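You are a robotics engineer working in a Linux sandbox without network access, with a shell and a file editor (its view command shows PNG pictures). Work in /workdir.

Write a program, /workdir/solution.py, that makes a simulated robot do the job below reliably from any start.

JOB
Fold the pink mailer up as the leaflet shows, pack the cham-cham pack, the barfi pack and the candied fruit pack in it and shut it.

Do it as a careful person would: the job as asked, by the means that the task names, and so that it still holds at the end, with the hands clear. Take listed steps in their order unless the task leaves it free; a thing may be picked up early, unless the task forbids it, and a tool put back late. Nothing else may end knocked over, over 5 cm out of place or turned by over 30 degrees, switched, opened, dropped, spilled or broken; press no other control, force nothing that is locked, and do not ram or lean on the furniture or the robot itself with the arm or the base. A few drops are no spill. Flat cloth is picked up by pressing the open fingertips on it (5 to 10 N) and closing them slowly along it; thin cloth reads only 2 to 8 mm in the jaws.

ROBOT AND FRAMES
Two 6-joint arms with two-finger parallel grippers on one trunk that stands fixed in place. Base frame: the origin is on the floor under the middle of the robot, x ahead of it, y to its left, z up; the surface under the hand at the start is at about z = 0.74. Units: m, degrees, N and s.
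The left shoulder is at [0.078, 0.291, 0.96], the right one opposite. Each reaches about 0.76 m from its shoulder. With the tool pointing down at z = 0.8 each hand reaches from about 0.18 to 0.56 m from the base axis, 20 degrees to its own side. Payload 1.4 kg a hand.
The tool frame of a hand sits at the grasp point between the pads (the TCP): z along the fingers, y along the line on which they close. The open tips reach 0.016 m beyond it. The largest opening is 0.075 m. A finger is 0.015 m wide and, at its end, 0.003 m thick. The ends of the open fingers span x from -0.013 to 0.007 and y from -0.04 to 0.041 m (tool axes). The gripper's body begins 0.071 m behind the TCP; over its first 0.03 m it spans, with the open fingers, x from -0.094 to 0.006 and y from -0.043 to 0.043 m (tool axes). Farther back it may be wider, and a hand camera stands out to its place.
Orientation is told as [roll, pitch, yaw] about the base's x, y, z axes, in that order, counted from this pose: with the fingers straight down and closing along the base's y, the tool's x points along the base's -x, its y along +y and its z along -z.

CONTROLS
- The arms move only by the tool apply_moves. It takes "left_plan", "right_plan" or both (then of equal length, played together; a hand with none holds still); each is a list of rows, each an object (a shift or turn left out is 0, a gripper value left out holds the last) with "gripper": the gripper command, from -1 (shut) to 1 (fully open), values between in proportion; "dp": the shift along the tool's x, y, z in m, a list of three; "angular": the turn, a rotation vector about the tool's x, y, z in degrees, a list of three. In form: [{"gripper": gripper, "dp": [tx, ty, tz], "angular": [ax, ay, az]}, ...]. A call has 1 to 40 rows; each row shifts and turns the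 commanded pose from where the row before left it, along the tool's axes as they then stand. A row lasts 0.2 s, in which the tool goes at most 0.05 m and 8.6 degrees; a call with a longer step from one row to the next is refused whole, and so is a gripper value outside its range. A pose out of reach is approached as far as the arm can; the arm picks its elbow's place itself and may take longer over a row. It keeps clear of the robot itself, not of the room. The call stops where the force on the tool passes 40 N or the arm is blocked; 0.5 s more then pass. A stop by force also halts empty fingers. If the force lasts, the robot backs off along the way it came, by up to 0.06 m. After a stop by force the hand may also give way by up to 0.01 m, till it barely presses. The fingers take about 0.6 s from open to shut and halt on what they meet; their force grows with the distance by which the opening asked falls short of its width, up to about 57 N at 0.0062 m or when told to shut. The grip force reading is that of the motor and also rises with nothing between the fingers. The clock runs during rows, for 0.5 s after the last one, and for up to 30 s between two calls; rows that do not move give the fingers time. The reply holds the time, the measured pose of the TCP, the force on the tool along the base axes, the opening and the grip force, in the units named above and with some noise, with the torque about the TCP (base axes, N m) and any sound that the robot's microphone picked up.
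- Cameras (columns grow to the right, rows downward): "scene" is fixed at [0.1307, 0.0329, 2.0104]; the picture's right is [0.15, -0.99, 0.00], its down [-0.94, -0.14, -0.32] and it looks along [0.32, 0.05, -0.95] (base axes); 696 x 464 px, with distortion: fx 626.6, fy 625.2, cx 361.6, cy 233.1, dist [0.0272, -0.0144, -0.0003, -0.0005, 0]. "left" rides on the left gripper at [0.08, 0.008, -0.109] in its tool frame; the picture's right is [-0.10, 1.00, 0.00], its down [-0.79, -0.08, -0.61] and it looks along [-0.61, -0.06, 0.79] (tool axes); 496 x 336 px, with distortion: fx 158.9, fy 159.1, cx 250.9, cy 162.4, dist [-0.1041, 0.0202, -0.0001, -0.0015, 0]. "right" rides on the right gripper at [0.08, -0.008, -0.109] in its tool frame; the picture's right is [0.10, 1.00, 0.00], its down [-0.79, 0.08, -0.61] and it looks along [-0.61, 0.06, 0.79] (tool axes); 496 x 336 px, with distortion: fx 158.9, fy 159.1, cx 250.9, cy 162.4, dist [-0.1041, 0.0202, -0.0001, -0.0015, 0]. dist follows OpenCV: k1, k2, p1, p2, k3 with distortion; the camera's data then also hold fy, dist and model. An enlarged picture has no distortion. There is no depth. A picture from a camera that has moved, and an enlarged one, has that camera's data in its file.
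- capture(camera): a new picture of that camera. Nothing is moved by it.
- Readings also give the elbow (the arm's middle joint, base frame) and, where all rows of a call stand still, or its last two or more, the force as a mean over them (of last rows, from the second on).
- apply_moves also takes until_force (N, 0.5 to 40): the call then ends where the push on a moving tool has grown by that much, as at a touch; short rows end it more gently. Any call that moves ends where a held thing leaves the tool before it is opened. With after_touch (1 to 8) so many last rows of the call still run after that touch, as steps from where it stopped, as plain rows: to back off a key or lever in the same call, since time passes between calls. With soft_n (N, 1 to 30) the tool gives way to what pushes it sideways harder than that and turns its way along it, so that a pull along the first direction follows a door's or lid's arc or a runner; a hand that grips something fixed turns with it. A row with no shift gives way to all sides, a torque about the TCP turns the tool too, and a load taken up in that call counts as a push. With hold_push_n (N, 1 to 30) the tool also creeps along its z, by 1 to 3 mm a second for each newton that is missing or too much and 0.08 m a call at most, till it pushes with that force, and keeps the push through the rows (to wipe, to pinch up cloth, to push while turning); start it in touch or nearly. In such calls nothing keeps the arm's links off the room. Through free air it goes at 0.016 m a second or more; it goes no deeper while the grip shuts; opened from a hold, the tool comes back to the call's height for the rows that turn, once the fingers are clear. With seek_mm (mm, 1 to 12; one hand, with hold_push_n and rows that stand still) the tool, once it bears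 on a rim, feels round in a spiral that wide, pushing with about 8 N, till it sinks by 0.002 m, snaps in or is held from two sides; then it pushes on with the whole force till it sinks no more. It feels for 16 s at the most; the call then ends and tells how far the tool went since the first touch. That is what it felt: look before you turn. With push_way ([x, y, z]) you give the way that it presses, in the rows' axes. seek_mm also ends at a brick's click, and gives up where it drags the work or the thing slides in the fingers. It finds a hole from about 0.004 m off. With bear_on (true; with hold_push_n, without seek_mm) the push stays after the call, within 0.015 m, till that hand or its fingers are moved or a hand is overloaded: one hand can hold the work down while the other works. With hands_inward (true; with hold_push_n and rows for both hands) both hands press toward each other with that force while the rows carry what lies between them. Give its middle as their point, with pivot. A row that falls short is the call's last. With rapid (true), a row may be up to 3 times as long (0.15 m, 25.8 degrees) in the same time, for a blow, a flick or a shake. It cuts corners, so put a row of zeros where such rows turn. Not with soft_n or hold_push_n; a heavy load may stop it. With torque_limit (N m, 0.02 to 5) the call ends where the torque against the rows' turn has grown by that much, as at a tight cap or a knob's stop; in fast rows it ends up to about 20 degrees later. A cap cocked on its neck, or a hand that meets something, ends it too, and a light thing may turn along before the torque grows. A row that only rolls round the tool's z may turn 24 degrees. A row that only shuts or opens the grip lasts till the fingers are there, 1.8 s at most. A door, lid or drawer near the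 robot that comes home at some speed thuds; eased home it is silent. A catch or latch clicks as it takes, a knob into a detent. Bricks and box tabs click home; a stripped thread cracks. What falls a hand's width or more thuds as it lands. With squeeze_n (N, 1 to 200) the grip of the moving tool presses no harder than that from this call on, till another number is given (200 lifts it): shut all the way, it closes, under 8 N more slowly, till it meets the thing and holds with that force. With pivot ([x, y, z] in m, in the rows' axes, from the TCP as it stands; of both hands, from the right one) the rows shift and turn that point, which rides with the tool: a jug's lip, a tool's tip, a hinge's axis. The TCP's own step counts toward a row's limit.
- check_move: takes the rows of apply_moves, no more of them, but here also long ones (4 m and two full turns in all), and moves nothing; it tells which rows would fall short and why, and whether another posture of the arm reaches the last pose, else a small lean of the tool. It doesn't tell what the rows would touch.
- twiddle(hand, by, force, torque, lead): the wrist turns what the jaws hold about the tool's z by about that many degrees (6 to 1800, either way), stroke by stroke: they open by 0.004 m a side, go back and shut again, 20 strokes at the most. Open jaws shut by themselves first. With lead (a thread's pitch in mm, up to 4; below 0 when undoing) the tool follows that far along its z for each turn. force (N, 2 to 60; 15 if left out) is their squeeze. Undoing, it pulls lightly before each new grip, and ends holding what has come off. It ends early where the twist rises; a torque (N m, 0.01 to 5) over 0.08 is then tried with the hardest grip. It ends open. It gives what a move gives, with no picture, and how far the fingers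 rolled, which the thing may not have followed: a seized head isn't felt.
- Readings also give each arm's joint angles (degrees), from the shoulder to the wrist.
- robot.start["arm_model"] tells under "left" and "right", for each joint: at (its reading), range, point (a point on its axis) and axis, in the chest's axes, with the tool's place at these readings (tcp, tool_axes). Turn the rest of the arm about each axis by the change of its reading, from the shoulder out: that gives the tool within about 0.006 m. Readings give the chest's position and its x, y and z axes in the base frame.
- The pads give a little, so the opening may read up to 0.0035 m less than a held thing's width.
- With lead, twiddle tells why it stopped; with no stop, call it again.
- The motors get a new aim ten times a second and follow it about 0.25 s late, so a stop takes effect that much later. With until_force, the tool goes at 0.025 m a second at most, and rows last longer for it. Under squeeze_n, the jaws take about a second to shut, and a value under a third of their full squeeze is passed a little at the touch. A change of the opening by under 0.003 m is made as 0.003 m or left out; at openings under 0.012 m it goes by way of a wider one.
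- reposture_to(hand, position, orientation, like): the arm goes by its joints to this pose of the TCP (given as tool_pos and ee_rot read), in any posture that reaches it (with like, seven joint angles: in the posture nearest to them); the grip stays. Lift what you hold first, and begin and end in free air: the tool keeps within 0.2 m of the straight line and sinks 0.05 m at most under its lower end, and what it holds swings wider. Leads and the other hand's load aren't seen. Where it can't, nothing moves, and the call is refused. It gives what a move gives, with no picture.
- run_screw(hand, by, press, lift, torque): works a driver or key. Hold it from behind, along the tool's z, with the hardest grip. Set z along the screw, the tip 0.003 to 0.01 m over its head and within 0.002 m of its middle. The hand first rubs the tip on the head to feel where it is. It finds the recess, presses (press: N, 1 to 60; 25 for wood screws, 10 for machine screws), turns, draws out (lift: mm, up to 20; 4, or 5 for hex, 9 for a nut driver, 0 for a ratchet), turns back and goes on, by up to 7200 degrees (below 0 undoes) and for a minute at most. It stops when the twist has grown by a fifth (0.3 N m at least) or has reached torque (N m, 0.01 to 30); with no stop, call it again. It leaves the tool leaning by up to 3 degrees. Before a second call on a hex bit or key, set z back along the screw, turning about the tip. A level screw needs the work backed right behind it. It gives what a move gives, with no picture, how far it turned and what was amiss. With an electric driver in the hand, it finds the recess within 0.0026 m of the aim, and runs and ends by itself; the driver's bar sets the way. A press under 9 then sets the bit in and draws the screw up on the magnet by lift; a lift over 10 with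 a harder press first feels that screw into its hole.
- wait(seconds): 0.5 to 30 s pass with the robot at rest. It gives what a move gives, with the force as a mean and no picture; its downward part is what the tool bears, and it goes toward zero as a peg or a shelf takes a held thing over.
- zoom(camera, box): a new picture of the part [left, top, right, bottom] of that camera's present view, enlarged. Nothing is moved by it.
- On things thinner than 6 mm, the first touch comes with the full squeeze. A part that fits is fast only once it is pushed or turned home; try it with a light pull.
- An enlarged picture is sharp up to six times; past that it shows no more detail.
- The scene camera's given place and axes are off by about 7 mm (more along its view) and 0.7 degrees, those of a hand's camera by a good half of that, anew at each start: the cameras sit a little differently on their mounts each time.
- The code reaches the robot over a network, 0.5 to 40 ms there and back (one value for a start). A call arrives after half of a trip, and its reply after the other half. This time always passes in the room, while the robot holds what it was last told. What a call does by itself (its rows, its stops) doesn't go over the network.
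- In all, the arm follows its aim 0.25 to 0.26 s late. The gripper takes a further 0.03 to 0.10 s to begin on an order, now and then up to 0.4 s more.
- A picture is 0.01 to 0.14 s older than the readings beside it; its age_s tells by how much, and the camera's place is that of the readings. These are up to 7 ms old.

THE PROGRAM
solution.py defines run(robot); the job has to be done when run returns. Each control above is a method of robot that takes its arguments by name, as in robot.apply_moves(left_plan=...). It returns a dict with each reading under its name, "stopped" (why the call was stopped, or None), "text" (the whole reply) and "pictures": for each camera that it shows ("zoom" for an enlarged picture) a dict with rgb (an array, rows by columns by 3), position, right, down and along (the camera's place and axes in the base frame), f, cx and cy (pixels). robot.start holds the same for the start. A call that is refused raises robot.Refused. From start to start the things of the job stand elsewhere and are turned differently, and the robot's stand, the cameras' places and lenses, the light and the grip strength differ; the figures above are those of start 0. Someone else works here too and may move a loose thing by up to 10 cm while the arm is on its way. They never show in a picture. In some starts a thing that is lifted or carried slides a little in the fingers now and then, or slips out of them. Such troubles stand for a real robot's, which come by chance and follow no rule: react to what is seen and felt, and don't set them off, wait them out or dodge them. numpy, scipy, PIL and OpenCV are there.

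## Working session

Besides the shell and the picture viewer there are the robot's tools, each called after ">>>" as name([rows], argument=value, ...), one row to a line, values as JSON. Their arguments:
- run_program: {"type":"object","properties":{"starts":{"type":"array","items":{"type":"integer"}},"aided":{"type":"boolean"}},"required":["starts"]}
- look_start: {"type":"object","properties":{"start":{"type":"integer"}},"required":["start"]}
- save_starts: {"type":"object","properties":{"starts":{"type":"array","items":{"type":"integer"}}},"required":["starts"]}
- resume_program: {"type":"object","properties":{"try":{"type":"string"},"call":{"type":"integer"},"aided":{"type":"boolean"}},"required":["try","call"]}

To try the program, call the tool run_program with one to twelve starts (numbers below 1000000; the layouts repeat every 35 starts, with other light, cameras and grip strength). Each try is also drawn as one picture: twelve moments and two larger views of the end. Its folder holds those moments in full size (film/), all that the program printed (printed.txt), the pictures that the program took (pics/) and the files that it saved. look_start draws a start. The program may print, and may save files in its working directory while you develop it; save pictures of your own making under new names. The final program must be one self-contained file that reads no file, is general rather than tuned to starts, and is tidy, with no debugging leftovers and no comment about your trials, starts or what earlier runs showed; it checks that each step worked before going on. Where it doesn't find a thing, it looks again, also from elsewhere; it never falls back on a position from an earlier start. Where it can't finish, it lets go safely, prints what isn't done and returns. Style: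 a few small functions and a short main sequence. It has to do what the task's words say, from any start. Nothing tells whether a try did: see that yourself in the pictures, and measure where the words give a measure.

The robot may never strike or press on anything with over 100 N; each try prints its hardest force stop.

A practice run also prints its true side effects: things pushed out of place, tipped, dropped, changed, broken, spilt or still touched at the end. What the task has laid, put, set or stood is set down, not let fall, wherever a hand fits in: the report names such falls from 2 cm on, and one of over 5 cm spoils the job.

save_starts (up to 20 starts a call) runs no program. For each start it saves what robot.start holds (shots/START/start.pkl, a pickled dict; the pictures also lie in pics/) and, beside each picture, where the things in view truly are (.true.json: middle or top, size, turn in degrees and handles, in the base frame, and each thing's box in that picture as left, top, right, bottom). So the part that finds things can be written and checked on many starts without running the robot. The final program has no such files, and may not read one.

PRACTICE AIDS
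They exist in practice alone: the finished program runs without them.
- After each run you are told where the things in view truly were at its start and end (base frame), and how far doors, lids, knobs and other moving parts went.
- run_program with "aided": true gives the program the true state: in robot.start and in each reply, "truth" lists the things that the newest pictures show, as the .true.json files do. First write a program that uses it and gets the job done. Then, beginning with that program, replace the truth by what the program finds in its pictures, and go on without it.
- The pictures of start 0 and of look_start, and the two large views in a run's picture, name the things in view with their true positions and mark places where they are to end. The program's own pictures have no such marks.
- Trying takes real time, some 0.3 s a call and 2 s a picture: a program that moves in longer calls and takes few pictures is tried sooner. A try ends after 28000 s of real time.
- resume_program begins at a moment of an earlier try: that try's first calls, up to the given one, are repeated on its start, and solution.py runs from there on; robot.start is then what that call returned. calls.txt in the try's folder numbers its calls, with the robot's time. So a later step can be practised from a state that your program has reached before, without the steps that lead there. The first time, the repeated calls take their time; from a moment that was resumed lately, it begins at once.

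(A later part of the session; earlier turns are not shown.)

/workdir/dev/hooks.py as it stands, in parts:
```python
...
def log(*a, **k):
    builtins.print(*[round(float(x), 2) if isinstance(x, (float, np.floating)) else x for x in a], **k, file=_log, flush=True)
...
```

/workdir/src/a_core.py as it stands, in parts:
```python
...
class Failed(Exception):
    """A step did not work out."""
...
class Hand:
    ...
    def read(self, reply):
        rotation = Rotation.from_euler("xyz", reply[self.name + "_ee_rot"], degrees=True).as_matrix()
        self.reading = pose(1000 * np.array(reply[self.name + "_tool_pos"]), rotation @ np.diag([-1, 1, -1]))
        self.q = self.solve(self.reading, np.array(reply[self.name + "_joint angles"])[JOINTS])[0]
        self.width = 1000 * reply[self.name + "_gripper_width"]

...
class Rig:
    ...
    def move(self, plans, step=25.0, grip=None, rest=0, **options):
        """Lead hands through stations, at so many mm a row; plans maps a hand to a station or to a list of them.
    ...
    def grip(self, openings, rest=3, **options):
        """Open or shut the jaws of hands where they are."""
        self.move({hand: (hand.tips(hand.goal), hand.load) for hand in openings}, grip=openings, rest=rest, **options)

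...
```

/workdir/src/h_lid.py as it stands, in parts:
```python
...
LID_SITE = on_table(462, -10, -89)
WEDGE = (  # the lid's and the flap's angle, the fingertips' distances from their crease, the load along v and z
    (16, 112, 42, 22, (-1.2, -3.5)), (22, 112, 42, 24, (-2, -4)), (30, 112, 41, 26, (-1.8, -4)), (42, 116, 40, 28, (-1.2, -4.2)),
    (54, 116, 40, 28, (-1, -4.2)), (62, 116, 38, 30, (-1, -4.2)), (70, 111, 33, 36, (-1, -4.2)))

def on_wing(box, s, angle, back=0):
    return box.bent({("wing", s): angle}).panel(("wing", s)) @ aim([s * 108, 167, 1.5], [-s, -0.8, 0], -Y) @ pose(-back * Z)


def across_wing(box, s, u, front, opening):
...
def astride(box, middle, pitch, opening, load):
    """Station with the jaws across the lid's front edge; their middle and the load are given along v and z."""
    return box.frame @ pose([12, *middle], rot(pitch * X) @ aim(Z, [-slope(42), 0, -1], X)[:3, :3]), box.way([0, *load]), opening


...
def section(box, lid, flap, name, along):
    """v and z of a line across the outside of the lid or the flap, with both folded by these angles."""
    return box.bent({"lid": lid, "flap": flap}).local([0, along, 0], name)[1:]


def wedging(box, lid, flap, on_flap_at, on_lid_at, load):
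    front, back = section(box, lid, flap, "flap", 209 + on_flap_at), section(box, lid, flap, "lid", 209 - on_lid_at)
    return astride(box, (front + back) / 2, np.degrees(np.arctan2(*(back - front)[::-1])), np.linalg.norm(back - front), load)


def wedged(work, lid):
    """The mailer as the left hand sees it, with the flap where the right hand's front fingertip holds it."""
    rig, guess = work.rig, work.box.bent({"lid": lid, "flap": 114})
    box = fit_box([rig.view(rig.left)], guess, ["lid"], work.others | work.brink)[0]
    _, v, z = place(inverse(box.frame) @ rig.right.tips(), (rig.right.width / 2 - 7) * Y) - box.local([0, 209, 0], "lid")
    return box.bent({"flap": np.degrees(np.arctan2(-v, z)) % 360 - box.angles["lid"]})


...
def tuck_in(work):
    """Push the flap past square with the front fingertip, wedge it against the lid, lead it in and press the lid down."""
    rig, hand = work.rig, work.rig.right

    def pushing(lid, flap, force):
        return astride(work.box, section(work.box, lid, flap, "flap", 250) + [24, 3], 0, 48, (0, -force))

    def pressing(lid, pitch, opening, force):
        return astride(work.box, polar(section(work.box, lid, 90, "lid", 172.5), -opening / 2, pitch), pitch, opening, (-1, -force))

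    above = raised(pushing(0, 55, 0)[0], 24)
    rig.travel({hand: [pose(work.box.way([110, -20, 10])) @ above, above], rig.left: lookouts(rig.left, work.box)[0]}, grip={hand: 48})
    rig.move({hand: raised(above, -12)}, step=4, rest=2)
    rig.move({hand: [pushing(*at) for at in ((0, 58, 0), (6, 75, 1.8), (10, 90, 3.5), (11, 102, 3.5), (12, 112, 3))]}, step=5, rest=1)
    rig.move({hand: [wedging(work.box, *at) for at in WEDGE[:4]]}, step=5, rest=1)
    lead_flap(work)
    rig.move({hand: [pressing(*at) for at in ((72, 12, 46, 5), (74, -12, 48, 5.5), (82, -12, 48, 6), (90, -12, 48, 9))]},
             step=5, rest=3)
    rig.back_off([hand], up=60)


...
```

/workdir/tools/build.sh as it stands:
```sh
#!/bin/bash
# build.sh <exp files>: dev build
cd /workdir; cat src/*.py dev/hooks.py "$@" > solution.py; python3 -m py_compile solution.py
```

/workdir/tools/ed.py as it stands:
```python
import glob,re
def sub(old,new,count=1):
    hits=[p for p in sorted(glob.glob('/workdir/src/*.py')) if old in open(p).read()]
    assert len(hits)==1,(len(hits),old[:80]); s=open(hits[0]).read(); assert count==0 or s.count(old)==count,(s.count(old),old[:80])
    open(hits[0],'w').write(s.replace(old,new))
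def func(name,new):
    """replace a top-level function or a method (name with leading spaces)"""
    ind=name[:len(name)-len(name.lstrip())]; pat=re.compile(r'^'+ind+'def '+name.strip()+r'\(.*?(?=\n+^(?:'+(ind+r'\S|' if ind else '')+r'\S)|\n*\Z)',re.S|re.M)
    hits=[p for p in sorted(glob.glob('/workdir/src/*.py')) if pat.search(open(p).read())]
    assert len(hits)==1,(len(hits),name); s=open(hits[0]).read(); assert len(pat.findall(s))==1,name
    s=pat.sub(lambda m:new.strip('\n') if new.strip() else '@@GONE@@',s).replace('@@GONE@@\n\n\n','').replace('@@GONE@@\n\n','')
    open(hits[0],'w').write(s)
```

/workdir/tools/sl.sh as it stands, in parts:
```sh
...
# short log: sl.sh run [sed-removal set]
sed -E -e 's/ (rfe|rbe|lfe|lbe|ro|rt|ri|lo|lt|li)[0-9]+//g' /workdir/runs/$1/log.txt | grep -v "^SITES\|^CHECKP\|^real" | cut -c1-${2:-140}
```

```bash
cd /workdir; cp -r src old/src_092; grep -h WEDGED runs/092_*/log.txt | paste - - | head -14; grep -c FAILED runs/092_*/log.txt | sed 's/runs.092_start//; s/.log.txt//' | tr '\n' ' '; echo; grep -H FAILED runs/092_*/log.txt | sed 's/runs.092_start//; s/.log.txt//' | cut -c1-130; sed -n '/CHECKPOINT shut_lid/,$p' runs/092_start82/log.txt | sed -E -e 's/ (rfe|rbe|lfe|lbe|ro|rt|ri|lo|lt|li)[0-9]+//g' | cut -c1-130; grep -h "^END" runs/092_*/log.txt | sed -E 's/.* cham/cham/'
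```

```text
WEDGED L38 T119 true L37 T126	WEDGED L72 T103 true L72 T107
WEDGED L42 T121 true L40 T125	WEDGED L74 T112 true L74 T114
WEDGED L54 T109 true L53 T111	WEDGED L70 T103 true L72 T105
WEDGED L60 T102 true L58 T106	WEDGED L72 T99 true L72 T103
WEDGED L45 T119 true L43 T123	WEDGED L74 T112 true L72 T110
WEDGED L49 T110 true L50 T113	WEDGED L70 T106 true L73 T106
WEDGED L43 T124 true L41 T126	WEDGED L74 T112 true L74 T111
WEDGED L44 T119 true L42 T123	WEDGED L70 T105 true L72 T107
WEDGED L44 T116 true L41 T121	WEDGED L72 T104 true L73 T107
WEDGED L40 T120 true L38 T126	WEDGED L72 T107 true L73 T110
WEDGED L26 T135 true L24 T137	WEDGED L44 T138 true L38 T131
WEDGED L34 T138 true L32 T119	WEDGED L34 T140 true L44 T119
WEDGED L60 T101 true L59 T107	WEDGED L77 T118 true L76 T121
101:0 70:1 72:1 73:0 74:0 75:1 76:4 77:0 78:0 80:1 81:0 82:1 
70:FAILED put_in Failed the cham-cham pack is not in the jaws
72:FAILED put_in Failed the cham-cham pack is not in the jaws
75:FAILED put_in Failed the barfi pack is not in the jaws
76:FAILED put_in Failed the candied fruit pack is not in the jaws
76:FAILED put_in Failed there is no room to grip the candied fruit pack
76:FAILED put_in Failed there is no room to grip the candied fruit pack
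76:FAILED put_in Failed there is no room to grip the candied fruit pack
80:FAILED pry_front Failed stopped in row 17 (right hand): the force on the tool passed its limit at 40 N (the readings are from a
82:FAILED tuck_in Failed the flap does not go in
CHECKPOINT shut_lid call 329 t 746.1 cpu33
TRY tuck_in
#330 t752 tuck_in:1761 r[6 45 208] e[-3 -1 -3] r0 w48.4 l[-220 -49 190] e[-1 1 0] r0 w0.0 | [463 -11 y-89] F90 B90 L2 T54 rw93 lw9
#331 t753 tuck_in:1762 r[8 43 197] e[-1 -2 -2] r1 w48.4 | [463 -11 y-89] F90 B90 L2 T54 rw93 lw91
#332 t758 tuck_in:1763 r[12 14 131] e[3 -9 -7] r3 w47.7 | [463 -11 y-89] F90 B91 L11 T117 rw93 lw91
  STOP 333 stopped in row 13 (right hand): the held thing left the tool; the commanded pose is now th | [451 -11 y-89] F90 B91 L24
#333 t761 tuck_in:1764 r[10 7 111] e[0 5 5] r2 w38.1 | [451 -11 y-89] F90 B91 L24 T137 rw93 lw91
LOOK #334 agreed 0.86 [452 -5 y-88] moved [ -3.5 -13.    0.1] err [-5.5  1.1  1.2] L26/24 cpu0.2  chamin[ 3. 10. 15.]y-1 barfin[-2
WEDGED L26 T135 true L24 T137
#335 t766 lead_flap:1745 r[8 0 85] e[-1 13 13] r3 w43.8 | [438 -10 y-89] F90 B91 L38 T131 rw93 lw91
LOOK #336 agreed 0.89 [440 -4 y-88] moved [ -2.  -12.5   0.4] err [-6.   1.5  1.6] L44/38 cpu0.2  chamin[ 3. 12. 15.]y-1 barfin[-2
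WEDGED L44 T138 true L38 T131
#337 t771 lead_flap:1745 r[9 6 86] e[-1 9 14] r3 w47.7 | [414 -7 y-88] F90 B90 L32 T119 rw93 lw91
LOOK #338 agreed 0.86 [417 -2 y-86] moved [ -2.5 -22.5   2. ] err [-4.4  3.   2.5] L34/32 cpu0.2  chamin[ 4. 11. 15.]y-1 barfin[-2
WEDGED L34 T138 true L32 T119
#339 t775 lead_flap:1745 r[6 17 85] e[3 12 12] r4 w48.2 | [382 -14 y-87] t14 F90 B90 L44 T119 rw93 lw91
LOOK #340 agreed 0.85 [394 -12 y-84] moved [  8.  -24.    1.2] err [-0.8 11.6  2.3] L34/44 cpu0.2  chamin[ 5. 13. 24.]y-1t14 barfi
WEDGED L34 T140 true L44 T119
#341 t780 lead_flap:1745 r[7 24 87] e[1 15 14] r4 w52.1 | [354 -23 y-85] t19 F90 B90 L42 T92 rw93 lw91
#342 t782 lead_flap:1746 r[7 21 85] e[1 13 12] r3 w72.4 | [354 -23 y-84] t18 F89 B88 L40 T95 rw93 lw91
FAILED tuck_in Failed the flap does not go in
#343 t783 release:963 l[-225 79 190] e[0 1 0] r0 w20.0 | [354 -23 y-84] t18 F89 B88 L40 T95 rw93 lw91
#344 t785 release:964 l[-224 73 231] e[1 3 1] r1 w20.0 | [354 -23 y-84] t18 F89 B88 L40 T95 rw93 lw91
#345 t786 release:965 l[-224 73 231] e[1 3 1] r1 w20.0 | [354 -23 y-84] t18 F89 B88 L40 T95 rw93 lw91
#346 t787 release:963 r[7 28 92] e[0 5 7] r1 w75.0 | [352 -23 y-85] t12 F89 B88 L27 T101 rw93 lw91
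#347 t789 release:964 r[32 11 130] e[0 -1 0] r1 w75.0 | [351 -24 y-84] F89 B89 L17 T77 rw93 lw91
#348 t790 release:965 r[103 6 134] e[1 1 4] r0 w75.0 | [351 -24 y-84] F89 B89 L17 T77 rw93 lw91
#349 t794 logged:1913 l[-229 30 192] e[-1 0 2] r0 w0.0 r[201 -13 189] e[1 0 -1] r1 w0.0 | [351 -24 y-84] F89 B89 L17 T77 rw93 lw91
LOOK #351 agreed 0.87 [359 -23 y-83] moved [  7.2 -36.2   0.9] err [0.2 7.3 1. ] L18/17 T73/77 cpu0.5  chamin[ 6. 13. 15.]y-2 barf
#352 t800 logged:1913 l[-177 95 288] e[0 -1 -2] r0 w0.0 r[161 62 294] e[-1 0 4] r0 w0.0 | [351 -24 y-84] F89 B89 L17 T77 rw93 lw91
LOOK #354 agreed 0.92 [356 -24 y-84] moved [  7.5 -38.5   0.1] err [0.4 5.  0.3] L18/17 T73/77 cpu0.8  chamin[ 6. 13. 15.]y-2 barf
TRY tuck_in
#355 t806 tuck_in:1761 r[11 45 207] e[-1 -3 -3] r1 w47.5 l[-219 0 191] e[1 0 1] r1 w0.0 | [351 -24 y-84] F89 B89 L17 T77 rw93 lw91
#356 t807 tuck_in:1762 r[11 46 197] e[-2 -2 -2] r0 w47.5 | [351 -24 y-84] F89 B89 L17 T77 rw93 lw91
#357 t811 tuck_in:1763 r[19 8 130] e[7 -16 -9] r4 w47.7 | [352 -24 y-84] F89 B89 L33 T112 rw93 lw91
#358 t815 tuck_in:1764 r[19 -30 92] e[6 -17 -13] r5 w40.3 | [356 -23 y-84] F89 B91 L59 T107 rw93 lw91
LOOK #359 agreed 0.96 [355 -19 y-84] moved [-4.5 -0.5  0.6] err [-3.6 -0.6  0.9] L60/59 cpu0.2  chamin[ 6. 12. 15.]y-2 barfin[-19.
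WEDGED L60 T101 true L59 T107
#360 t818 lead_flap:1745 r[19 -29 69] e[3 -4 -3] r1 w38.5 | [357 -17 y-86] F89 B91 L76 T121 rw93 lw91
LOOK #361 agreed 0.96 [357 -14 y-86] moved [-4.8  2.  -2. ] err [-2.5 -0.3  0.3] L77/76 cpu0.2  chamin[ 8. 12. 15.]y-1 barfin[-19.
WEDGED L77 T118 true L76 T121
#362 t822 tuck_in:1766 r[17 -31 67] e[6 2 1] r2 w48.8 | [355 -17 y-86] F89 B91 L92 T88 rw93 lw91
#363 t825 tuck_in:1768 r[10 -34 127] e[-1 -1 1] r0 w49.1 | [355 -16 y-87] F89 B91 L92 T88 rw93 lw91
#364 t829 logged:1913 l[-220 -11 190] e[0 1 0] r0 w0.0 r[208 -37 191] e[0 0 1] r1 w0.0 | [355 -16 y-87] F89 B91 L92 T88 rw93 lw91
LOOK #366 agreed 0.97 [357 -15 y-86] moved [ 1.   0.  -0.8] err [-0.3  1.6  0.3] L88/92 T83/88 cpu0.3  chamin[ 8. 13. 15.]y-1 barf
END 828.6 [355 -16 y-87] F89 B91 L92 T88 rw93 lw91  chamin[ 8. 13. 15.]y-1 barfin[-18.  19.  37.]y178 candin[40. 17. 37.]y-88
real 1592.49 cpu 36.31
chamin[ 3. 13. 15.]y-1 barfin[-27.   6.  37.]y-2 candin[42.  7. 37.]y-89
chamin[ 7. 14. 15.]y-179 barfin[-25.   6.  37.]y-1 candin[40.  7. 37.]y92
chamin[ 7. 10. 15.]y-179 barfin[-30.   8.  37.]y180 candin[37.  9. 37.]y-90
chamin[ 6. 10. 15.]y0 barfin[-29.   9.  37.]y1 candin[41.  7. 37.]y-90
chamin[ 2.  9. 15.]y-180 barfin[-30.   7.  37.]y-2 candin[33.  8. 37.]y-92
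chamin[ 5.  9. 15.]y1 barfin[-29.  10.  37.]y1 candin[39.  8. 37.]y91
chamin[ 5.  8. 15.]y-179 barfin[-34.   5.  37.]y1 candin[39.  8. 37.]y-90
chamin[ 4.  8. 15.]y1 barfin[-29.   8.  37.]y1 candin[40.  5. 37.]y92
chamin[ 9.  7. 15.]y-2 barfin[-33.   8.  37.]y-2 candin[42.  4. 37.]y90
chamin[ 9. 10. 15.]y-178 barfin[-25.   7.  37.]y-179 candin[41.  8. 37.]y-89
chamin[ 8. 13. 15.]y-1 barfin[-18.  19.  37.]y178 candin[40. 17. 37.]y-88
```

```bash
cd /workdir; cat src/f_packs.py
```

```text
# ---------------------------------------------------------------- handling the packs

def hand_balls(opening):
    """Balls (x, y, z, radius) that cover a hand up to its wrist, in the frame of its fingertips."""
    half = opening / 2
    jaw = [(0, half + 2, -6, 7), (-8, half + 3, -22, 13), (-20, half + 6, -45, 20), (-15, half + 12, -80, 27),
           (-65, half + 12, -80, 30)]
    return np.array(jaw + [(x, -y, z, r) for x, y, z, r in jaw]
                    + [(35, 0, -138, 20), (87, 0, -136, 26), (-44, 0, -135, 35), (-44, 0, -190, 50)])


class Surroundings:
    """What a hand must keep clear of while it handles one pack, as clearances at several heights.

    Other things look larger than they are, so their rims right beside the pack are discounted.
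    """

    def __init__(self, work, pack, box):
        packs_ = [other.solids()[0] for other in work.loose if other is not pack]
        panels_ = [(corners[:, 2].max() - TABLE, corners) for corners in box.solids()]
        self.taken = work.others | footprint(packs_) | work.brink
        self.layers = [(height, clearance(cells)) for height, cells in (
            (25, footprint(packs_)), (30, work.others & ~footprint(pack.solids(), 25)),
            (95, work.others & ~footprint(pack.solids(), 55)),
            (62, footprint([corners for top, corners in panels_ if top > 10])),
            (280, footprint([corners for top, corners in panels_ if top > 70])))]

    def admit(self, hand, tips, opening):
        """Whether there is room for a hand in this pose and for its forearm."""
        balls = hand_balls(opening)
        centres = place(tips, balls[:, :3])
        forearm = centres[-1] + np.outer([70, 140, 210], unit((hand.points[0] - centres[-1]) * [1, 1, 0]) + 0.3 * Z)
        centres, radii = np.vstack([centres, forearm]), np.r_[balls[:, 3], 45, 45, 45]
        return not any(((centres[:, 2] - radii < TABLE + height) & (room[cell_of(centres)] < radii)).any()
                       for height, room in self.layers)


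def holding(pack, turn, pitch):
    """Fingertip pose in a pack's frame for a grip with the camera toward its x, turned by an angle."""
    return pose(rotation=rot(turn * Z)) @ aim([0, 0, pack.size[2] - 11], -Z - slope(pitch) * X, X)


def opening_for(pack, turn):
    return min(75, pack.size[0 if turn % 180 else 1] + 22)


def hands_for(rig, frame):
    """The hand on the side of a place and, near the middle, the other one too."""
    return [hand for hand in rig.hands[::1 if frame[1, 3] > 0 else -1] if hand.side * frame[1, 3] > -90]


def choose_grip(rig, pack, frames, around, any_side=False):
    """A hand, turn and pitch with which a pack can be held in all these frames, or None."""
    turns = (0, 180, 90, 270) if any_side and pack.size[0] < 60 else (0, 180)
    for hand in hands_for(rig, frames[0]):
        for pitch in (12, 22, 32, 40):
            for turn in turns:
                grips = [frame @ holding(pack, turn, pitch) for frame in frames]
                if all(around.admit(hand, grip, opening_for(pack, turn)) for grip in grips) \
                        and hand.reaches(*grips, *(raised(grip, 70) for grip in grips)):
                    return hand, turn, pitch


def pick_up(work, pack, also=None):
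    """Look at a pack from close by, grip it and lift it; returns the hand, turn and pitch of the grip.

    With also, the grip is one that serves to put it down in that frame as well.
    """
    rig, around = work.rig, Surroundings(work, pack, work.box)
    for _ in range(4):
        choice = choose_grip(rig, pack, [pack.frame] + ([] if also is None else [also]), around, also is not None)
        if choice is None:
            raise Failed(f"there is no room to grip the {pack.name}")
        hand, turn, pitch = choice
        grip, opening = pack.frame @ holding(pack, turn, pitch), opening_for(pack, turn)
        work.travel({hand: raised(grip, 70)}, grip={hand: 75})
        before = pack.frame
        work.locate(pack, [rig.view(hand)], 120)
        if np.all(np.less(gap(before, pack.frame), (15, 12))):
            break
    grip = pack.frame @ holding(pack, turn, pitch)
    rig.move({hand: [raised(grip, 40), grip]}, grip={hand: opening}, step=15, rest=1)
    rig.grip({hand: 0}, rest=8, squeeze_n=7)
    rig.move({hand: raised(grip, 20)}, step=10)
    check_held(hand, pack, turn)
    return choice


def check_held(hand, pack, turn):
    if abs(hand.width + 1.5 - pack.size[0 if turn % 180 else 1]) > 5:
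        raise Failed(f"the {pack.name} is not in the jaws")


def deliver(work, hand, pack, turn, poses):
    """Take a pack that has just been lifted through poses; if the arm cannot, lower it again where it was."""
    lifted = hand.tips(hand.goal)
    try:
        work.travel({hand: poses})
    except (Failed, work.rig.robot.Refused):
        work.travel({hand: [over(lifted, hand.tips()[2, 3] - TABLE), raised(lifted, -20)]})
        raise
    check_held(hand, pack, turn)


def set_aside(work, pack, goal):
    """Lift a pack and set it down elsewhere on the table."""
    rig = work.rig
    hand, turn, pitch = pick_up(work, pack, goal)
    start, end = (frame @ holding(pack, turn, pitch) for frame in (pack.frame, goal))
    deliver(work, hand, pack, turn, [raised(start, 40), raised(end, 40)])
    rig.move({hand: end}, step=10, rest=2)
    rig.grip({hand: opening_for(pack, turn)}, squeeze_n=200)
    rig.back_off([hand], up=70)
    pack.frame = goal
    work.find(pack, [rig.view(hand)], 60)


def pull(work, pack, hand, path):
    """Draw a pack that cannot be gripped where it lies nearer, with the fingertips hooked over its far edge."""
    slide(work, {hand: path}, force=2)
    pack.frame = pose(path[-1][:3, 3] - path[0][:3, 3]) @ pack.frame
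    work.look()
    work.locate(pack, work.views, 120)


def hooking(hand, pack, way, around):
    """Poses that draw a pack along a way from behind its far edge, or from as near to that as the hand reaches."""
    far = 1 / np.max(np.abs(unit(way) @ pack.frame[:3, :3]) / np.divide(pack.size, 2))
    for beyond in (14, 8, 2, -10):
        start = place(pack.frame, (pack.size[2] - 11) * Z) - (far + beyond) * unit(way)
        for camera in (-X, hand.side * Y, -hand.side * Y):
            path = leaning_in(hand, [start + share * (way + beyond * unit(way)) for share in (0, 0.5, 1)], camera)
            if path and all(around.admit(hand, tips, 0) and place(tips, [87, 0, -136])[2] > TABLE + 45 for tips in path):
                return path


def plan_pull(work, pack, around):
    """A hand and the poses that draw a pack about toward its shoulder to a spot where it can be gripped, or None."""
    blocked = (around.taken | footprint(work.box.solids())) & ~footprint(pack.solids(), 5)
    for turn in (0, 15, -15, 30, -30, 45, -45, 60, -60):
        for hand in hands_for(work.rig, pack.frame):
            for length in range(60, 180, 20):
                way = length * rot(turn * Z) @ unit((hand.points[0] - pack.frame[:3, 3]) * [1, 1, 0])
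                goals = [pose(share * way) @ pack.frame for share in (0.7, 1)]
                if (footprint([np.vstack(pack.solids() + pack.solids(goals[1]))]) & blocked).any():
                    break
                if all(choose_grip(work.rig, pack, [goal], around, True) for goal in goals):
                    if path := hooking(hand, pack, way, around):
                        return hand, path
                    break


def plan_aside(work, pack, around, suits):
    """A spot near by and in easy reach that suits and to which the pack can be lifted, or None."""
    def effort(spot):
        stretch = min(np.linalg.norm((spot - hand.points[0])[:2]) for hand in work.rig.hands)
        return np.linalg.norm(spot - pack.frame[:3, 3]) + 2 * max(0, stretch - 500)

    taken = (clearance(around.taken) < 15) | footprint(work.box.solids())
    spots = GRID[::3, ::3][clearance(taken)[::3, ::3] > 20]
    for spot in sorted(spots, key=effort)[:900]:
        for turn in (0, 30, -30, 60, -60, 90, -90):
            goal = on_table(*spot[:2], angle_of(pack.frame) + turn)
            if not (footprint(pack.solids(goal)) & taken).any() and suits(goal) \
                    and choose_grip(work.rig, pack, [pack.frame, goal], around, True):
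                return goal


def rearrange(work, pack, suits):
    """Bring a pack to a spot that suits."""
    for _ in range(7):
        if suits(pack.frame, 0):
            return
        around = Surroundings(work, pack, work.box)
        if choose_grip(work.rig, pack, [pack.frame], around, True):
            goal = plan_aside(work, pack, around, lambda goal: suits(goal, 10))
            done = goal is None or work.attempt(set_aside, pack, goal)
        else:
            goal = plan_pull(work, pack, around)
            done = goal is None or work.attempt(pull, pack, *goal)
        if goal is None:
            return
        if not done:
            work.locate(pack, [])


def make_room(work):
    """Move those packs that lie where the mailer is to be folded, or where they could not be gripped later."""
    frames = itinerary(work, work.box.frame) + [work.ear_site, work.tray_site]
    frames = [blend(a, b, share) for a, b in zip(frames, frames[1:]) for share in np.linspace(0, 1, 12)]
    needed = [corners for frame in frames for corners in flat(frame)] + [cuboid(work.tray_site, (480, 70, 0))]
    room = clearance(footprint(needed))
    tray = Box(work.tray_site, TRAY)
    for pack in sorted(work.loose, key=lambda pack: -room[cell_of(pack.frame[:3, 3])]):
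        later = Surroundings(work, pack, tray)
        rearrange(work, pack, lambda frame, spare: room[footprint(pack.solids(frame))].min() > 8 + spare
                  and choose_grip(work.rig, pack, [frame], later))


def put_in(work, pack):
    """Carry a pack to its spot in the mailer and set it down there, leaning away from the upright lid."""
    rig, frame = work.rig, work.box.frame
    hand, turn, pitch = pick_up(work, pack)
    s, tilt = -hand.side, 19
    seat = pose(np.add(pack.spot, [0, 0, pack.size[1] / 2 * np.sin(np.radians(tilt))]), rot(tilt * X))
    down = frame @ seat @ holding(pack, 0 if s > 0 else 180, pitch)
    above = pose(work.box.way([0, -slope(tilt), 1]) * (80 - pack.spot[2])) @ down
    beside = pose(work.box.way([s * 130, -25, 20])) @ above
    deliver(work, hand, pack, turn, [raised(hand.tips(hand.goal), 70), beside, above])
    rig.move({hand: down}, step=10, rest=2)
    rig.grip({hand: pack.size[1] + 7}, squeeze_n=200)
    rig.move({hand: [above, beside]})


def is_packed(work, pack):
    """Whether the last pictures show the pack on its spot or, if it has slipped there, elsewhere in the mailer."""
    floor = footprint([cuboid(work.box.frame, (150, 95, 0))])
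    evidence = np.where(floor, mosaic(work.views, pack.shaded, pack.spot[2] + pack.size[2]), -1)
    elsewhere = raised(search(evidence, pack.solids, range(0, 180, 30))[0], pack.spot[2])
    fits = (fit_pack(work.views, pack, frame, pack.shaded) for frame in (work.box.frame @ pose(pack.spot), elsewhere))
    return any(agreed > 0.2 and floor[cell_of(found[:3, 3])] for found, agreed in fits)


def pack_all(work):
    """Put the packs in, in the order named."""
    def in_reach(frame, spare=0):
        return choose_grip(work.rig, pack, [frame], Surroundings(work, pack, work.box))

    for pack in list(work.loose):
        for again in range(4):
            if again or not in_reach(pack.frame):
                work.locate(pack, [])
                rearrange(work, pack, in_reach)
            work.perform({}, put_in, pack)
            if is_packed(work, pack):
                break
        else:
            raise Failed(f"the {pack.name} could not be put in")
        work.loose.remove(pack)
```

```bash
cd /workdir; cat > dev/x.py <<'E'
RESUME, UNTIL = ('092_start82','shut_lid'), None
def wedge_at(lid):
    return [np.interp(lid, [row[0] for row in WEDGE], column) for column in np.array([[*row[:4], *row[4]] for row in WEDGE]).T]
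def lead_flap(work):
    rig, hand, tighter, lid = work.rig, work.rig.right, 0, 22
    for _ in range(10):
        box = work.box = wedged(work, lid)
        lid = box.angles["lid"]
        if lid > 66:
            return
        tighter += np.clip((116 - box.angles["flap"]) / 3, -4, 4)
        rig.move({hand: [wedging(box, l, flap + tighter, a, b, load) for l, flap, a, b, *load in map(wedge_at, (lid + 4, lid + 14))]}, step=5, rest=1)
        lid += 12
    rig.grip({hand: 72})
    raise Failed("the flap does not go in")
E
sed -i 's/for at in WEDGE\[:4\]/for at in WEDGE[:2]/' src/h_lid.py; tools/build.sh dev/x.py; cat > tools/ll.sh <<'E'
#!/bin/bash
sed -n '/CHECKPOINT shut_lid/,$p' /workdir/runs/$1/log.txt | grep -E "tuck_in|lead_flap|WEDGED|STOP|END|FAILED|GIVEN|Error" | sed -E -e 's/ (rfe|rbe|lfe|lbe|ro|rt|ri|lo|lt|li|rw|lw|F|B)[0-9]+//g; s/ l\[.*\| / | /; s/^#[0-9]+ t[0-9]+ //; s/the commanded.*\|/|/' | cut -c1-110 | tail -n +4
E
chmod +x tools/ll.sh
```

```text
(no output)
```

>>> resume_program(try="092_start82", call=329, aided=true)

```text
start 82: the program ran to its end; ended at 791 s after 20 calls; force stops 0; side effects: none; picture: runs/093_start82/film.png
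truly, at the start (base frame, m): pink mailer middle [0.488, -0.122, 0.741], turned 18.0 degrees; cham-cham pack middle [0.504, -0.29, 0.752], turned 154.0 degrees; pink mailer inside top [0.486, -0.118, 0.743], turned 18.0 degrees; barfi pack middle [0.345, 0.262, 0.75], turned 79.0 degrees; candied fruit pack middle [0.636, -0.359, 0.75], turned 51.0 degrees; press spindle middle [0.398, -0.592, 0.786], turned 90.0 degrees; steel leg sleeve middle [0.372, -0.537, 0.773], turned -90.0 degrees; steel leg sleeve middle [0.372, -0.482, 0.773], turned -90.0 degrees; brass pillar sleeve middle [0.424, -0.537, 0.789], turned -90.0 degrees; pink mailer left lid wing middle [0.346, 0.001, 0.741], turned to 0.0 degrees (shut 90.0, open 0.0); brass pillar sleeve middle [0.424, -0.482, 0.789], turned -90.0 degrees; peg board middle [0.398, -0.507, 0.754], turned -90.0 degrees; steel leg sleeve middle [0.372, -0.427, 0.773], turned -90.0 degrees; pink mailer tuck flap middle [0.417, 0.102, 0.741], turned to -0.0 degrees (shut 90.0, open 0.0); pink mailer left back ear middle [0.361, -0.079, 0.741], turned to 0.0 degrees (shut 90.0, open 0.0); brass pillar sleeve middle [0.424, -0.427, 0.789], turned -90.0 degrees
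truly, at the end (base frame, m): pink mailer right wall top middle [0.461, -0.096, 0.799], turned to 91.6 degrees (shut 90.0, open 0.0); pink mailer left wall top middle [0.465, 0.074, 0.799], turned to 93.0 degrees (shut 90.0, open 0.0); pink mailer right outer wall middle [0.461, -0.099, 0.771], turned to 89.5 degrees (shut 90.0, open 0.0); pink mailer left outer wall middle [0.465, 0.078, 0.771], turned to 89.5 degrees (shut 90.0, open 0.0); pink mailer right lid wing middle [0.462, -0.087, 0.776], turned to 92.7 degrees (shut 90.0, open 0.0); pink mailer right inner wall middle [0.461, -0.092, 0.771], turned to 87.7 degrees (shut 90.0, open 0.0); pink mailer left lid wing middle [0.466, 0.066, 0.776], turned to 91.2 degrees (shut 90.0, open 0.0); pink mailer left inner wall middle [0.465, 0.07, 0.771], turned to 86.2 degrees (shut 90.0, open 0.0); brass pillar sleeve middle [0.424, -0.427, 0.789], turned -90.0 degrees; pink mailer lid middle [0.463, -0.011, 0.797], turned to 91.4 degrees (shut 90.0, open 0.0); steel leg sleeve middle [0.372, -0.427, 0.773], turned -90.0 degrees; pink mailer front wall middle [0.411, -0.01, 0.77], turned to 89.2 degrees (shut 90.0, open 0.0); pink mailer tuck flap middle [0.414, -0.01, 0.769], turned to 88.1 degrees (shut 90.0, open 0.0); pink mailer back wall middle [0.514, -0.012, 0.771], turned to 91.2 degrees (shut 90.0, open 0.0); brass pillar sleeve middle [0.424, -0.482, 0.789], turned -90.0 degrees; steel leg sleeve middle [0.372, -0.482, 0.773], turned -90.0 degrees
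truly, parts that move: pink mailer left lid wing turns from 90 (shut) to 0 (open) degrees: 0 at the start, 0 to 166.2 on the way, 91.2 at the end; pink mailer tuck flap turns from 90 (shut) to 0 (open) degrees: -0 at the start, -0 to 122.7 on the way, 88.1 at the end; pink mailer left back ear turns from 90 (shut) to 0 (open) degrees: 0 at the start, 0 to 159.3 on the way, 89.4 at the end; pink mailer left inner wall turns from 90 (shut) to 0 (open) degrees: -0 at the start, -0 to 111 on the way, 86.2 at the end; pink mailer left wall top turns from 90 (shut) to 0 (open) degrees: -0 at the start, -0 to 96 on the way, 93 at the end; pink mailer left front ear turns from 90 (shut) to 0 (open) degrees: -0 at the start, -13.7 to 155.5 on the way, 89.4 at the end; pink mailer left outer wall turns from 90 (shut) to 0 (open) degrees: -0 at the start, -0 to 90.4 on the way, 89.5 at the end; pink mailer front wall turns from 90 (shut) to 0 (open) degrees: 0 at the start, 0 to 141.4 on the way, 89.2 at the end
```

```bash
cd /workdir; tools/ll.sh 093_start82
```

```text
tuck_in:1763 r[12 13 133] e[2 -10 -5] r3 w48.4 | [463 -11 y-89] L12 T114
tuck_in:1764 r[11 2 123] e[2 -10 -4] r2 w42.2 | [457 -12 y-90] L22 T122
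WEDGED L24 T115 true L22 T122
lead_flap:1986 r[11 -14 107] e[4 -7 -3] r2 w40.5 | [455 -11 y-90] L39 T123
WEDGED L42 T116 true L39 T123
  STOP 337 stopped in row 7 (right hand): the held thing left the tool; | [453 -11 y-90] L72 T118
lead_flap:1986 r[11 -31 73] e[6 -11 -15] r4 w38.1 | [453 -11 y-90] L72 T118
WEDGED L73 T110 true L72 T118
tuck_in:1766 r[11 -31 67] e[3 0 1] r1 w46.6 | [451 -10 y-91] L91 T88
tuck_in:1768 r[9 -29 126] e[2 2 0] r0 w46.9 | [451 -10 y-91] L91 T88
END 790.7 [451 -10 y-91] L91 T88  chamin[ 3. 11. 15.]y-1 barfin[-26.  11.  37.]y179 candin[38.  9. 37.]y-90
```

```bash
cd /workdir; cat >> dev/x.py <<'E'
WEDGE = tuple((l, f + 14, *r) for l, f, *r in WEDGE)
E
tools/build.sh dev/x.py
```

```text
(no output)
```

>>> resume_program(try="092_start82", call=329, aided=true)

```text
start 82: the program ran to its end; ended at 774 s after 14 calls; force stops 0; side effects: none; picture: runs/094_start82/film.png
truly, at the start (base frame, m): pink mailer middle [0.488, -0.122, 0.741], turned 18.0 degrees; cham-cham pack middle [0.504, -0.29, 0.752], turned 154.0 degrees; pink mailer inside top [0.486, -0.118, 0.743], turned 18.0 degrees; barfi pack middle [0.345, 0.262, 0.75], turned 79.0 degrees; candied fruit pack middle [0.636, -0.359, 0.75], turned 51.0 degrees; press spindle middle [0.398, -0.592, 0.786], turned 90.0 degrees; steel leg sleeve middle [0.372, -0.537, 0.773], turned -90.0 degrees; steel leg sleeve middle [0.372, -0.482, 0.773], turned -90.0 degrees; brass pillar sleeve middle [0.424, -0.537, 0.789], turned -90.0 degrees; pink mailer left lid wing middle [0.346, 0.001, 0.741], turned to 0.0 degrees (shut 90.0, open 0.0); brass pillar sleeve middle [0.424, -0.482, 0.789], turned -90.0 degrees; peg board middle [0.398, -0.507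, 0.754], turned -90.0 degrees; steel leg sleeve middle [0.372, -0.427, 0.773], turned -90.0 degrees; pink mailer tuck flap middle [0.417, 0.102, 0.741], turned to -0.0 degrees (shut 90.0, open 0.0); pink mailer left back ear middle [0.361, -0.079, 0.741], turned to 0.0 degrees (shut 90.0, open 0.0); brass pillar sleeve middle [0.424, -0.427, 0.789], turned -90.0 degrees
truly, at the end (base frame, m): pink mailer right wall top middle [0.473, -0.098, 0.799], turned to 91.6 degrees (shut 90.0, open 0.0); pink mailer left wall top middle [0.471, 0.073, 0.799], turned to 93.0 degrees (shut 90.0, open 0.0); pink mailer right outer wall middle [0.473, -0.101, 0.771], turned to 89.5 degrees (shut 90.0, open 0.0); pink mailer right lid wing middle [0.474, -0.088, 0.776], turned to 92.7 degrees (shut 90.0, open 0.0); pink mailer right inner wall middle [0.473, -0.094, 0.771], turned to 87.7 degrees (shut 90.0, open 0.0); pink mailer left outer wall middle [0.471, 0.076, 0.771], turned to 89.5 degrees (shut 90.0, open 0.0); pink mailer left lid wing middle [0.472, 0.064, 0.776], turned to 91.2 degrees (shut 90.0, open 0.0); pink mailer left inner wall middle [0.471, 0.069, 0.771], turned to 86.2 degrees (shut 90.0, open 0.0); pink mailer lid middle [0.472, -0.012, 0.797], turned to 91.4 degrees (shut 90.0, open 0.0); brass pillar sleeve middle [0.424, -0.427, 0.789], turned -90.0 degrees; pink mailer front wall middle [0.42, -0.013, 0.77], turned to 89.3 degrees (shut 90.0, open 0.0); steel leg sleeve middle [0.372, -0.427, 0.773], turned -90.0 degrees; pink mailer back wall middle [0.523, -0.012, 0.771], turned to 91.2 degrees (shut 90.0, open 0.0); brass pillar sleeve middle [0.424, -0.482, 0.789], turned -90.0 degrees; steel leg sleeve middle [0.372, -0.482, 0.773], turned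 -90.0 degrees; peg board middle [0.398, -0.507, 0.754], turned -90.0 degrees
truly, parts that move: pink mailer left lid wing turns from 90 (shut) to 0 (open) degrees: 0 at the start, 0 to 91.2 on the way, 91.2 at the end; pink mailer tuck flap turns from 90 (shut) to 0 (open) degrees: -0 at the start, -0 to 134.5 on the way, 88.1 at the end; pink mailer left back ear turns from 90 (shut) to 0 (open) degrees: 0 at the start, 0 to 0 on the way, 0 at the end; pink mailer right lid wing turns from 90 (shut) to 0 (open) degrees: 92.8 at the start, 92.7 to 92.8 on the way, 92.7 at the end; pink mailer left wall top turns from 90 (shut) to 0 (open) degrees: 93.1 at the start, 93 to 93.1 on the way, 93 at the end; pink mailer lid turns from 90 (shut) to 0 (open) degrees: 1.6 at the start, 1.6 to 91.5 on the way, 91.4 at the end; pink mailer right wall top turns from 90 (shut) to 0 (open) degrees: 91.6 at the start, 91.6 to 91.6 on the way, 91.6 at the end; pink mailer left outer wall turns from 90 (shut) to 0 (open) degrees: 89.5 at the start, 89.5 to 89.5 on the way, 89.5 at the end
```

```bash
cd /workdir; tools/ll.sh 094_start82; sed -i 's/f + 14/f - 14/; s/092_start82/081_start44/' dev/x.py; tools/build.sh dev/x.py
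```

```text
tuck_in:1763 r[12 14 133] e[3 -9 -6] r3 w48.4 | [463 -11 y-89] L11 T115
tuck_in:1764 r[11 4 120] e[2 -8 -4] r2 w35.2 | [461 -11 y-89] L23 T134
WEDGED L25 T127 true L23 T134
lead_flap:1986 r[11 -9 106] e[5 -2 -2] r2 w35.2 | [461 -11 y-89] L38 T134
WEDGED L39 T127 true L38 T134
lead_flap:1986 r[11 -27 77] e[6 -9 -15] r3 w35.4 | [461 -11 y-89] L68 T127
WEDGED L68 T121 true L68 T127
tuck_in:1766 r[11 -31 67] e[5 2 1] r1 w48.8 | [460 -11 y-90] L92 T88
tuck_in:1768 r[7 -30 127] e[1 3 1] r0 w49.1 | [460 -11 y-90] L91 T88
END 773.5 [460 -11 y-90] L91 T88  chamin[ 3. 10. 15.]y-0 barfin[-27.   9.  37.]y-179 candin[39.  8. 37.]y-89
```

>>> resume_program(try="081_start44", call=340, aided=true)

```text
start 44: the program ran to its end; ended at 767 s after 20 calls; force stops 0; side effects: none; picture: runs/095_start44/film.png
truly, at the start (base frame, m): pink mailer middle [0.311, 0.017, 0.741], turned -95.0 degrees; cham-cham pack middle [0.348, -0.258, 0.752], turned -106.0 degrees; pink mailer inside top [0.315, 0.017, 0.743], turned -95.0 degrees; barfi pack middle [0.443, 0.32, 0.75], turned -22.0 degrees; candied fruit pack middle [0.458, -0.296, 0.75], turned 144.0 degrees; pink mailer left outer wall middle [0.32, 0.135, 0.741], turned to -0.0 degrees (shut 90.0, open 0.0); pink mailer right inner wall middle [0.296, -0.163, 0.741], turned to -0.0 degrees (shut 90.0, open 0.0); pink mailer left wall top middle [0.323, 0.167, 0.741], turned to -0.0 degrees (shut 90.0, open 0.0); pink mailer left back ear middle [0.398, 0.118, 0.741], turned to 0.0 degrees (shut 90.0, open 0.0); pink mailer right wall top middle [0.299, -0.132, 0.741], turned to -0.0 degrees (shut 90.0, open 0.0); pink mailer left front ear middle [0.241, 0.131, 0.741], turned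 to -0.0 degrees (shut 90.0, open 0.0); pink mailer left inner wall middle [0.326, 0.198, 0.741], turned to -0.0 degrees (shut 90.0, open 0.0); pink mailer back wall middle [0.391, 0.011, 0.741], turned to -0.0 degrees (shut 90.0, open 0.0); brass pillar sleeve middle [0.324, -0.377, 0.789], turned -90.0 degrees; pink mailer right outer wall middle [0.301, -0.1, 0.741], turned to -0.0 degrees (shut 90.0, open 0.0); pink mailer right back ear middle [0.381, -0.096, 0.741], turned to 0.0 degrees (shut 90.0, open 0.0)
truly, at the end (base frame, m): pink mailer middle [0.473, -0.005, 0.741], turned -88.0 degrees; cham-cham pack middle [0.485, -0.011, 0.755], turned -87.0 degrees; pink mailer inside top [0.477, -0.005, 0.743], turned -88.0 degrees; barfi pack middle [0.48, 0.022, 0.777], turned -88.0 degrees; candied fruit pack middle [0.48, -0.043, 0.777], turned -177.0 degrees; pink mailer right lid wing middle [0.473, -0.082, 0.813], turned to 92.0 degrees (shut 90.0, open 0.0); pink mailer left lid wing middle [0.468, 0.071, 0.813], turned to 91.7 degrees (shut 90.0, open 0.0); pink mailer right wall top middle [0.476, -0.091, 0.8], turned to 90.1 degrees (shut 90.0, open 0.0); pink mailer left wall top middle [0.47, 0.08, 0.799], turned to 93.2 degrees (shut 90.0, open 0.0); pink mailer tuck flap middle [0.419, -0.007, 0.856], turned to 47.2 degrees (shut 90.0, open 0.0); pink mailer right outer wall middle [0.476, -0.094, 0.771], turned to 89.5 degrees (shut 90.0, open 0.0); pink mailer left outer wall middle [0.47, 0.083, 0.771], turned to 89.5 degrees (shut 90.0, open 0.0); pink mailer left inner wall middle [0.47, 0.076, 0.771], turned to 86.1 degrees (shut 90.0, open 0.0); brass pillar sleeve middle [0.324, -0.377, 0.789], turned -90.0 degrees; pink mailer lid middle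 [0.484, -0.005, 0.83], turned to 51.4 degrees (shut 90.0, open 0.0); steel leg sleeve middle [0.272, -0.377, 0.773], turned -90.0 degrees
truly, parts that move: pink mailer left outer wall turns from 90 (shut) to 0 (open) degrees: -0 at the start, -0 to 89.5 on the way, 89.5 at the end; pink mailer right inner wall turns from 90 (shut) to 0 (open) degrees: -0 at the start, -0 to 89.2 on the way, 89.2 at the end; pink mailer left wall top turns from 90 (shut) to 0 (open) degrees: -0 at the start, -0 to 93.2 on the way, 93.2 at the end; pink mailer left back ear turns from 90 (shut) to 0 (open) degrees: 0 at the start, 0 to 0 on the way, 0 at the end; pink mailer right wall top turns from 90 (shut) to 0 (open) degrees: -0 at the start, -0 to 90.1 on the way, 90.1 at the end; pink mailer left front ear turns from 90 (shut) to 0 (open) degrees: -0 at the start, -0 to -0 on the way, -0 at the end; pink mailer left inner wall turns from 90 (shut) to 0 (open) degrees: -0 at the start, -0 to 86.1 on the way, 86.1 at the end; pink mailer back wall turns from 90 (shut) to 0 (open) degrees: -0 at the start, -0 to 91.3 on the way, 91.1 at the end
given up: the lid does not stay shut
```

```bash
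cd /workdir; tools/ll.sh 095_start44
```

```text
tuck_in:1763 r[16 15 133] e[3 -9 -5] r3 w48.6 | [460 -9 y-88] L11 T113
tuck_in:1764 r[14 -1 127] e[1 -7 -4] r2 w46.2 | [460 -10 y-88] L24 T105
WEDGED L24 T101 true L24 T105
lead_flap:1986 r[15 -26 102] e[5 -16 -10] r4 w43.5 | [459 -9 y-88] L52 T97
WEDGED L54 T89 true L52 T97
lead_flap:1986 r[17 -44 61] e[5 -17 -13] r4 w44.1 | [461 -8 y-88] L84 T70
WEDGED L84 T63 true L84 T70
tuck_in:1766 r[13 -43 71] e[3 -8 5] r2 w46.8 | [462 -8 y-88] L86 T42
tuck_in:1768 r[9 -34 129] e[-2 1 3] r1 w47.1 | [462 -7 y-88] L51 T47
GIVEN UP 354 the lid does not stay shut | run:1964 > shut_lid:1790
```

```bash
cd /workdir; cat > /tmp/e.py <<'E'
exec(open('/workdir/tools/ed.py').read())
s=open('/workdir/src/h_lid.py').read()
i=s.index('WEDGE = ('); j=s.index('\n\n\ndef on_wing')
s=s[:i]+'''WEDGE = np.array([  # the lid's and the flap's angle, the fingertips' distances from their crease, the load along v and z
    (16, 114, 42, 22, -1.2, -3.5), (22, 115, 42, 24, -2, -4), (30, 116, 41, 26, -1.6, -3.8), (42, 119, 40, 28, -0.8, -3.4),
    (54, 119, 40, 28, -0.5, -3.2), (62, 118, 38, 30, -0.5, -3.2), (70, 113, 33, 36, -0.5, -3.4)])'''+s[j:]
open('/workdir/src/h_lid.py','w').write(s)
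func('wedging','''def wedging(box, lid, tighter=0):
    """Station with the lid's edge wedged between a fingertip on the flap and one on the lid."""
    lid, flap, on_flap_at, on_lid_at, *load = (np.interp(lid, WEDGE[:, 0], column) for column in WEDGE.T)
    front, back = section(box, lid, flap + tighter, "flap", 209 + on_flap_at), section(box, lid, 0, "lid", 209 - on_lid_at)
    return astride(box, (front + back) / 2, np.degrees(np.arctan2(*(back - front)[::-1])), np.linalg.norm(back - front), load)
''')
func('lead_flap','''def lead_flap(work):
    """Swing the lid down in stages until the flap is in behind the front wall, setting the wedge by eye at each."""
    rig, hand, lid, tighter = work.rig, work.rig.right, 22, 0
    rig.move({hand: [wedging(work.box, angle) for angle in (16, lid)]}, step=5, rest=1)
    for _ in range(10):
        box = work.box = wedged(work, lid)
        if box.angles["lid"] > 66:
            return
        tighter += np.clip((117 - box.angles["flap"]) / 2, -3, 9)
        lid = box.angles["lid"] + np.clip(box.angles["flap"] - 100, 4, 14)
        rig.move({hand: [wedging(box, angle, tighter) for angle in (box.angles["lid"] + 2, lid)]}, step=5, rest=1)
    rig.grip({hand: 72})
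    raise Failed("the flap does not go in")
''')
sub('''    rig.move({hand: [wedging(work.box, *at) for at in WEDGE[:2]]}, step=5, rest=1)
''','')
E
python3 /tmp/e.py; cat > dev/x.py <<'E'
RESUME, UNTIL = ('081_start44','shut_lid'), None
WEDGE[:,1] -= 17
E
tools/build.sh dev/x.py
```

```text
(no output)
```

>>> resume_program(try="081_start44", call=340, aided=true)

```text
start 44: the program ran to its end; ended at 762 s after 18 calls; force stops 0; side effects: none; picture: runs/096_start44/film.png
truly, at the start (base frame, m): pink mailer middle [0.311, 0.017, 0.741], turned -95.0 degrees; cham-cham pack middle [0.348, -0.258, 0.752], turned -106.0 degrees; pink mailer inside top [0.315, 0.017, 0.743], turned -95.0 degrees; barfi pack middle [0.443, 0.32, 0.75], turned -22.0 degrees; candied fruit pack middle [0.458, -0.296, 0.75], turned 144.0 degrees; pink mailer left outer wall middle [0.32, 0.135, 0.741], turned to -0.0 degrees (shut 90.0, open 0.0); pink mailer right inner wall middle [0.296, -0.163, 0.741], turned to -0.0 degrees (shut 90.0, open 0.0); pink mailer left wall top middle [0.323, 0.167, 0.741], turned to -0.0 degrees (shut 90.0, open 0.0); pink mailer left back ear middle [0.398, 0.118, 0.741], turned to 0.0 degrees (shut 90.0, open 0.0); pink mailer right wall top middle [0.299, -0.132, 0.741], turned to -0.0 degrees (shut 90.0, open 0.0); pink mailer left front ear middle [0.241, 0.131, 0.741], turned to -0.0 degrees (shut 90.0, open 0.0); pink mailer left inner wall middle [0.326, 0.198, 0.741], turned to -0.0 degrees (shut 90.0, open 0.0); pink mailer back wall middle [0.391, 0.011, 0.741], turned to -0.0 degrees (shut 90.0, open 0.0); brass pillar sleeve middle [0.324, -0.377, 0.789], turned -90.0 degrees; pink mailer right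 outer wall middle [0.301, -0.1, 0.741], turned to -0.0 degrees (shut 90.0, open 0.0); pink mailer right back ear middle [0.381, -0.096, 0.741], turned to 0.0 degrees (shut 90.0, open 0.0)
truly, at the end (base frame, m): pink mailer middle [0.469, -0.006, 0.741], turned -89.0 degrees; pink mailer right wall top middle [0.471, -0.092, 0.8], turned to 90.1 degrees (shut 90.0, open 0.0); pink mailer left wall top middle [0.466, 0.079, 0.799], turned to 93.2 degrees (shut 90.0, open 0.0); pink mailer right outer wall middle [0.471, -0.095, 0.771], turned to 89.5 degrees (shut 90.0, open 0.0); pink mailer left outer wall middle [0.466, 0.082, 0.771], turned to 89.5 degrees (shut 90.0, open 0.0); pink mailer right lid wing middle [0.472, -0.083, 0.776], turned to 92.0 degrees (shut 90.0, open 0.0); pink mailer right inner wall middle [0.471, -0.088, 0.771], turned to 89.2 degrees (shut 90.0, open 0.0); pink mailer left lid wing middle [0.468, 0.07, 0.776], turned to 91.7 degrees (shut 90.0, open 0.0); pink mailer left inner wall middle [0.467, 0.075, 0.771], turned to 86.1 degrees (shut 90.0, open 0.0); brass pillar sleeve middle [0.324, -0.377, 0.789], turned -90.0 degrees; pink mailer lid middle [0.469, -0.006, 0.797], turned to 91.5 degrees (shut 90.0, open 0.0); pink mailer front wall middle [0.417, -0.008, 0.77], turned to 89.3 degrees (shut 90.0, open 0.0); steel leg sleeve middle [0.272, -0.377, 0.773], turned -90.0 degrees; brass pillar sleeve middle [0.324, -0.432, 0.789], turned -90.0 degrees; pink mailer back wall middle [0.519, -0.005, 0.771], turned to 91.2 degrees (shut 90.0, open 0.0); steel leg sleeve middle [0.272, -0.432, 0.773], turned -90.0 degrees
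truly, parts that move: pink mailer left outer wall turns from 90 (shut) to 0 (open) degrees: -0 at the start, -0 to 89.5 on the way, 89.5 at the end; pink mailer right inner wall turns from 90 (shut) to 0 (open) degrees: -0 at the start, -0 to 89.2 on the way, 89.2 at the end; pink mailer left wall top turns from 90 (shut) to 0 (open) degrees: -0 at the start, -0 to 93.2 on the way, 93.2 at the end; pink mailer left back ear turns from 90 (shut) to 0 (open) degrees: 0 at the start, 0 to 0 on the way, 0 at the end; pink mailer right wall top turns from 90 (shut) to 0 (open) degrees: -0 at the start, -0 to 90.1 on the way, 90.1 at the end; pink mailer left front ear turns from 90 (shut) to 0 (open) degrees: -0 at the start, -0 to -0 on the way, -0 at the end; pink mailer left inner wall turns from 90 (shut) to 0 (open) degrees: -0 at the start, -0 to 86.1 on the way, 86.1 at the end; pink mailer back wall turns from 90 (shut) to 0 (open) degrees: -0 at the start, -0 to 91.3 on the way, 91.2 at the end
```

```bash
cd /workdir; tools/ll.sh 096_start44; sed -i 's/-= 17/+= 14/; s/081_start44/092_start82/' dev/x.py; tools/build.sh dev/x.py
```

```text
tuck_in:1767 r[16 16 132] e[3 -9 -6] r2 w48.6 | [460 -9 y-88] L10 T115
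lead_flap:1742 r[14 0 129] e[2 -6 -2] r2 w46.2 | [460 -10 y-88] L23 T105
WEDGED L24 T101 true L23 T105
  STOP 346 stopped in row 3 (right hand): the held thing left the tool; | [459 -9 y-88] L32 T107
lead_flap:1749 r[15 -12 119] e[4 -11 -4] r3 w43.8 | [459 -9 y-88] L34 T106
WEDGED L36 T100 true L34 T106
  STOP 349 stopped in row 4 (right hand): the held thing left the tool; | [458 -9 y-88] L50 T111
lead_flap:1749 r[16 -23 100] e[4 -15 -8] r4 w38.7 | [458 -9 y-88] L51 T111
WEDGED L52 T108 true L51 T111
lead_flap:1749 r[16 -32 72] e[3 -10 -12] r3 w36.9 | [460 -8 y-88] L72 T116
WEDGED L72 T112 true L72 T116
tuck_in:1769 r[15 -31 65] e[3 1 -1] r2 w48.9 | [458 -8 y-89] L92 T88
tuck_in:1771 r[11 -30 125] e[-1 3 -1] r0 w49.2 | [458 -8 y-89] L92 T88
END 762.2 [458 -8 y-89] L92 T88  chamin[ 6. 13. 15.]y1 barfin[-27.   9.  37.]y1 candin[38.  7. 37.]y-89
```

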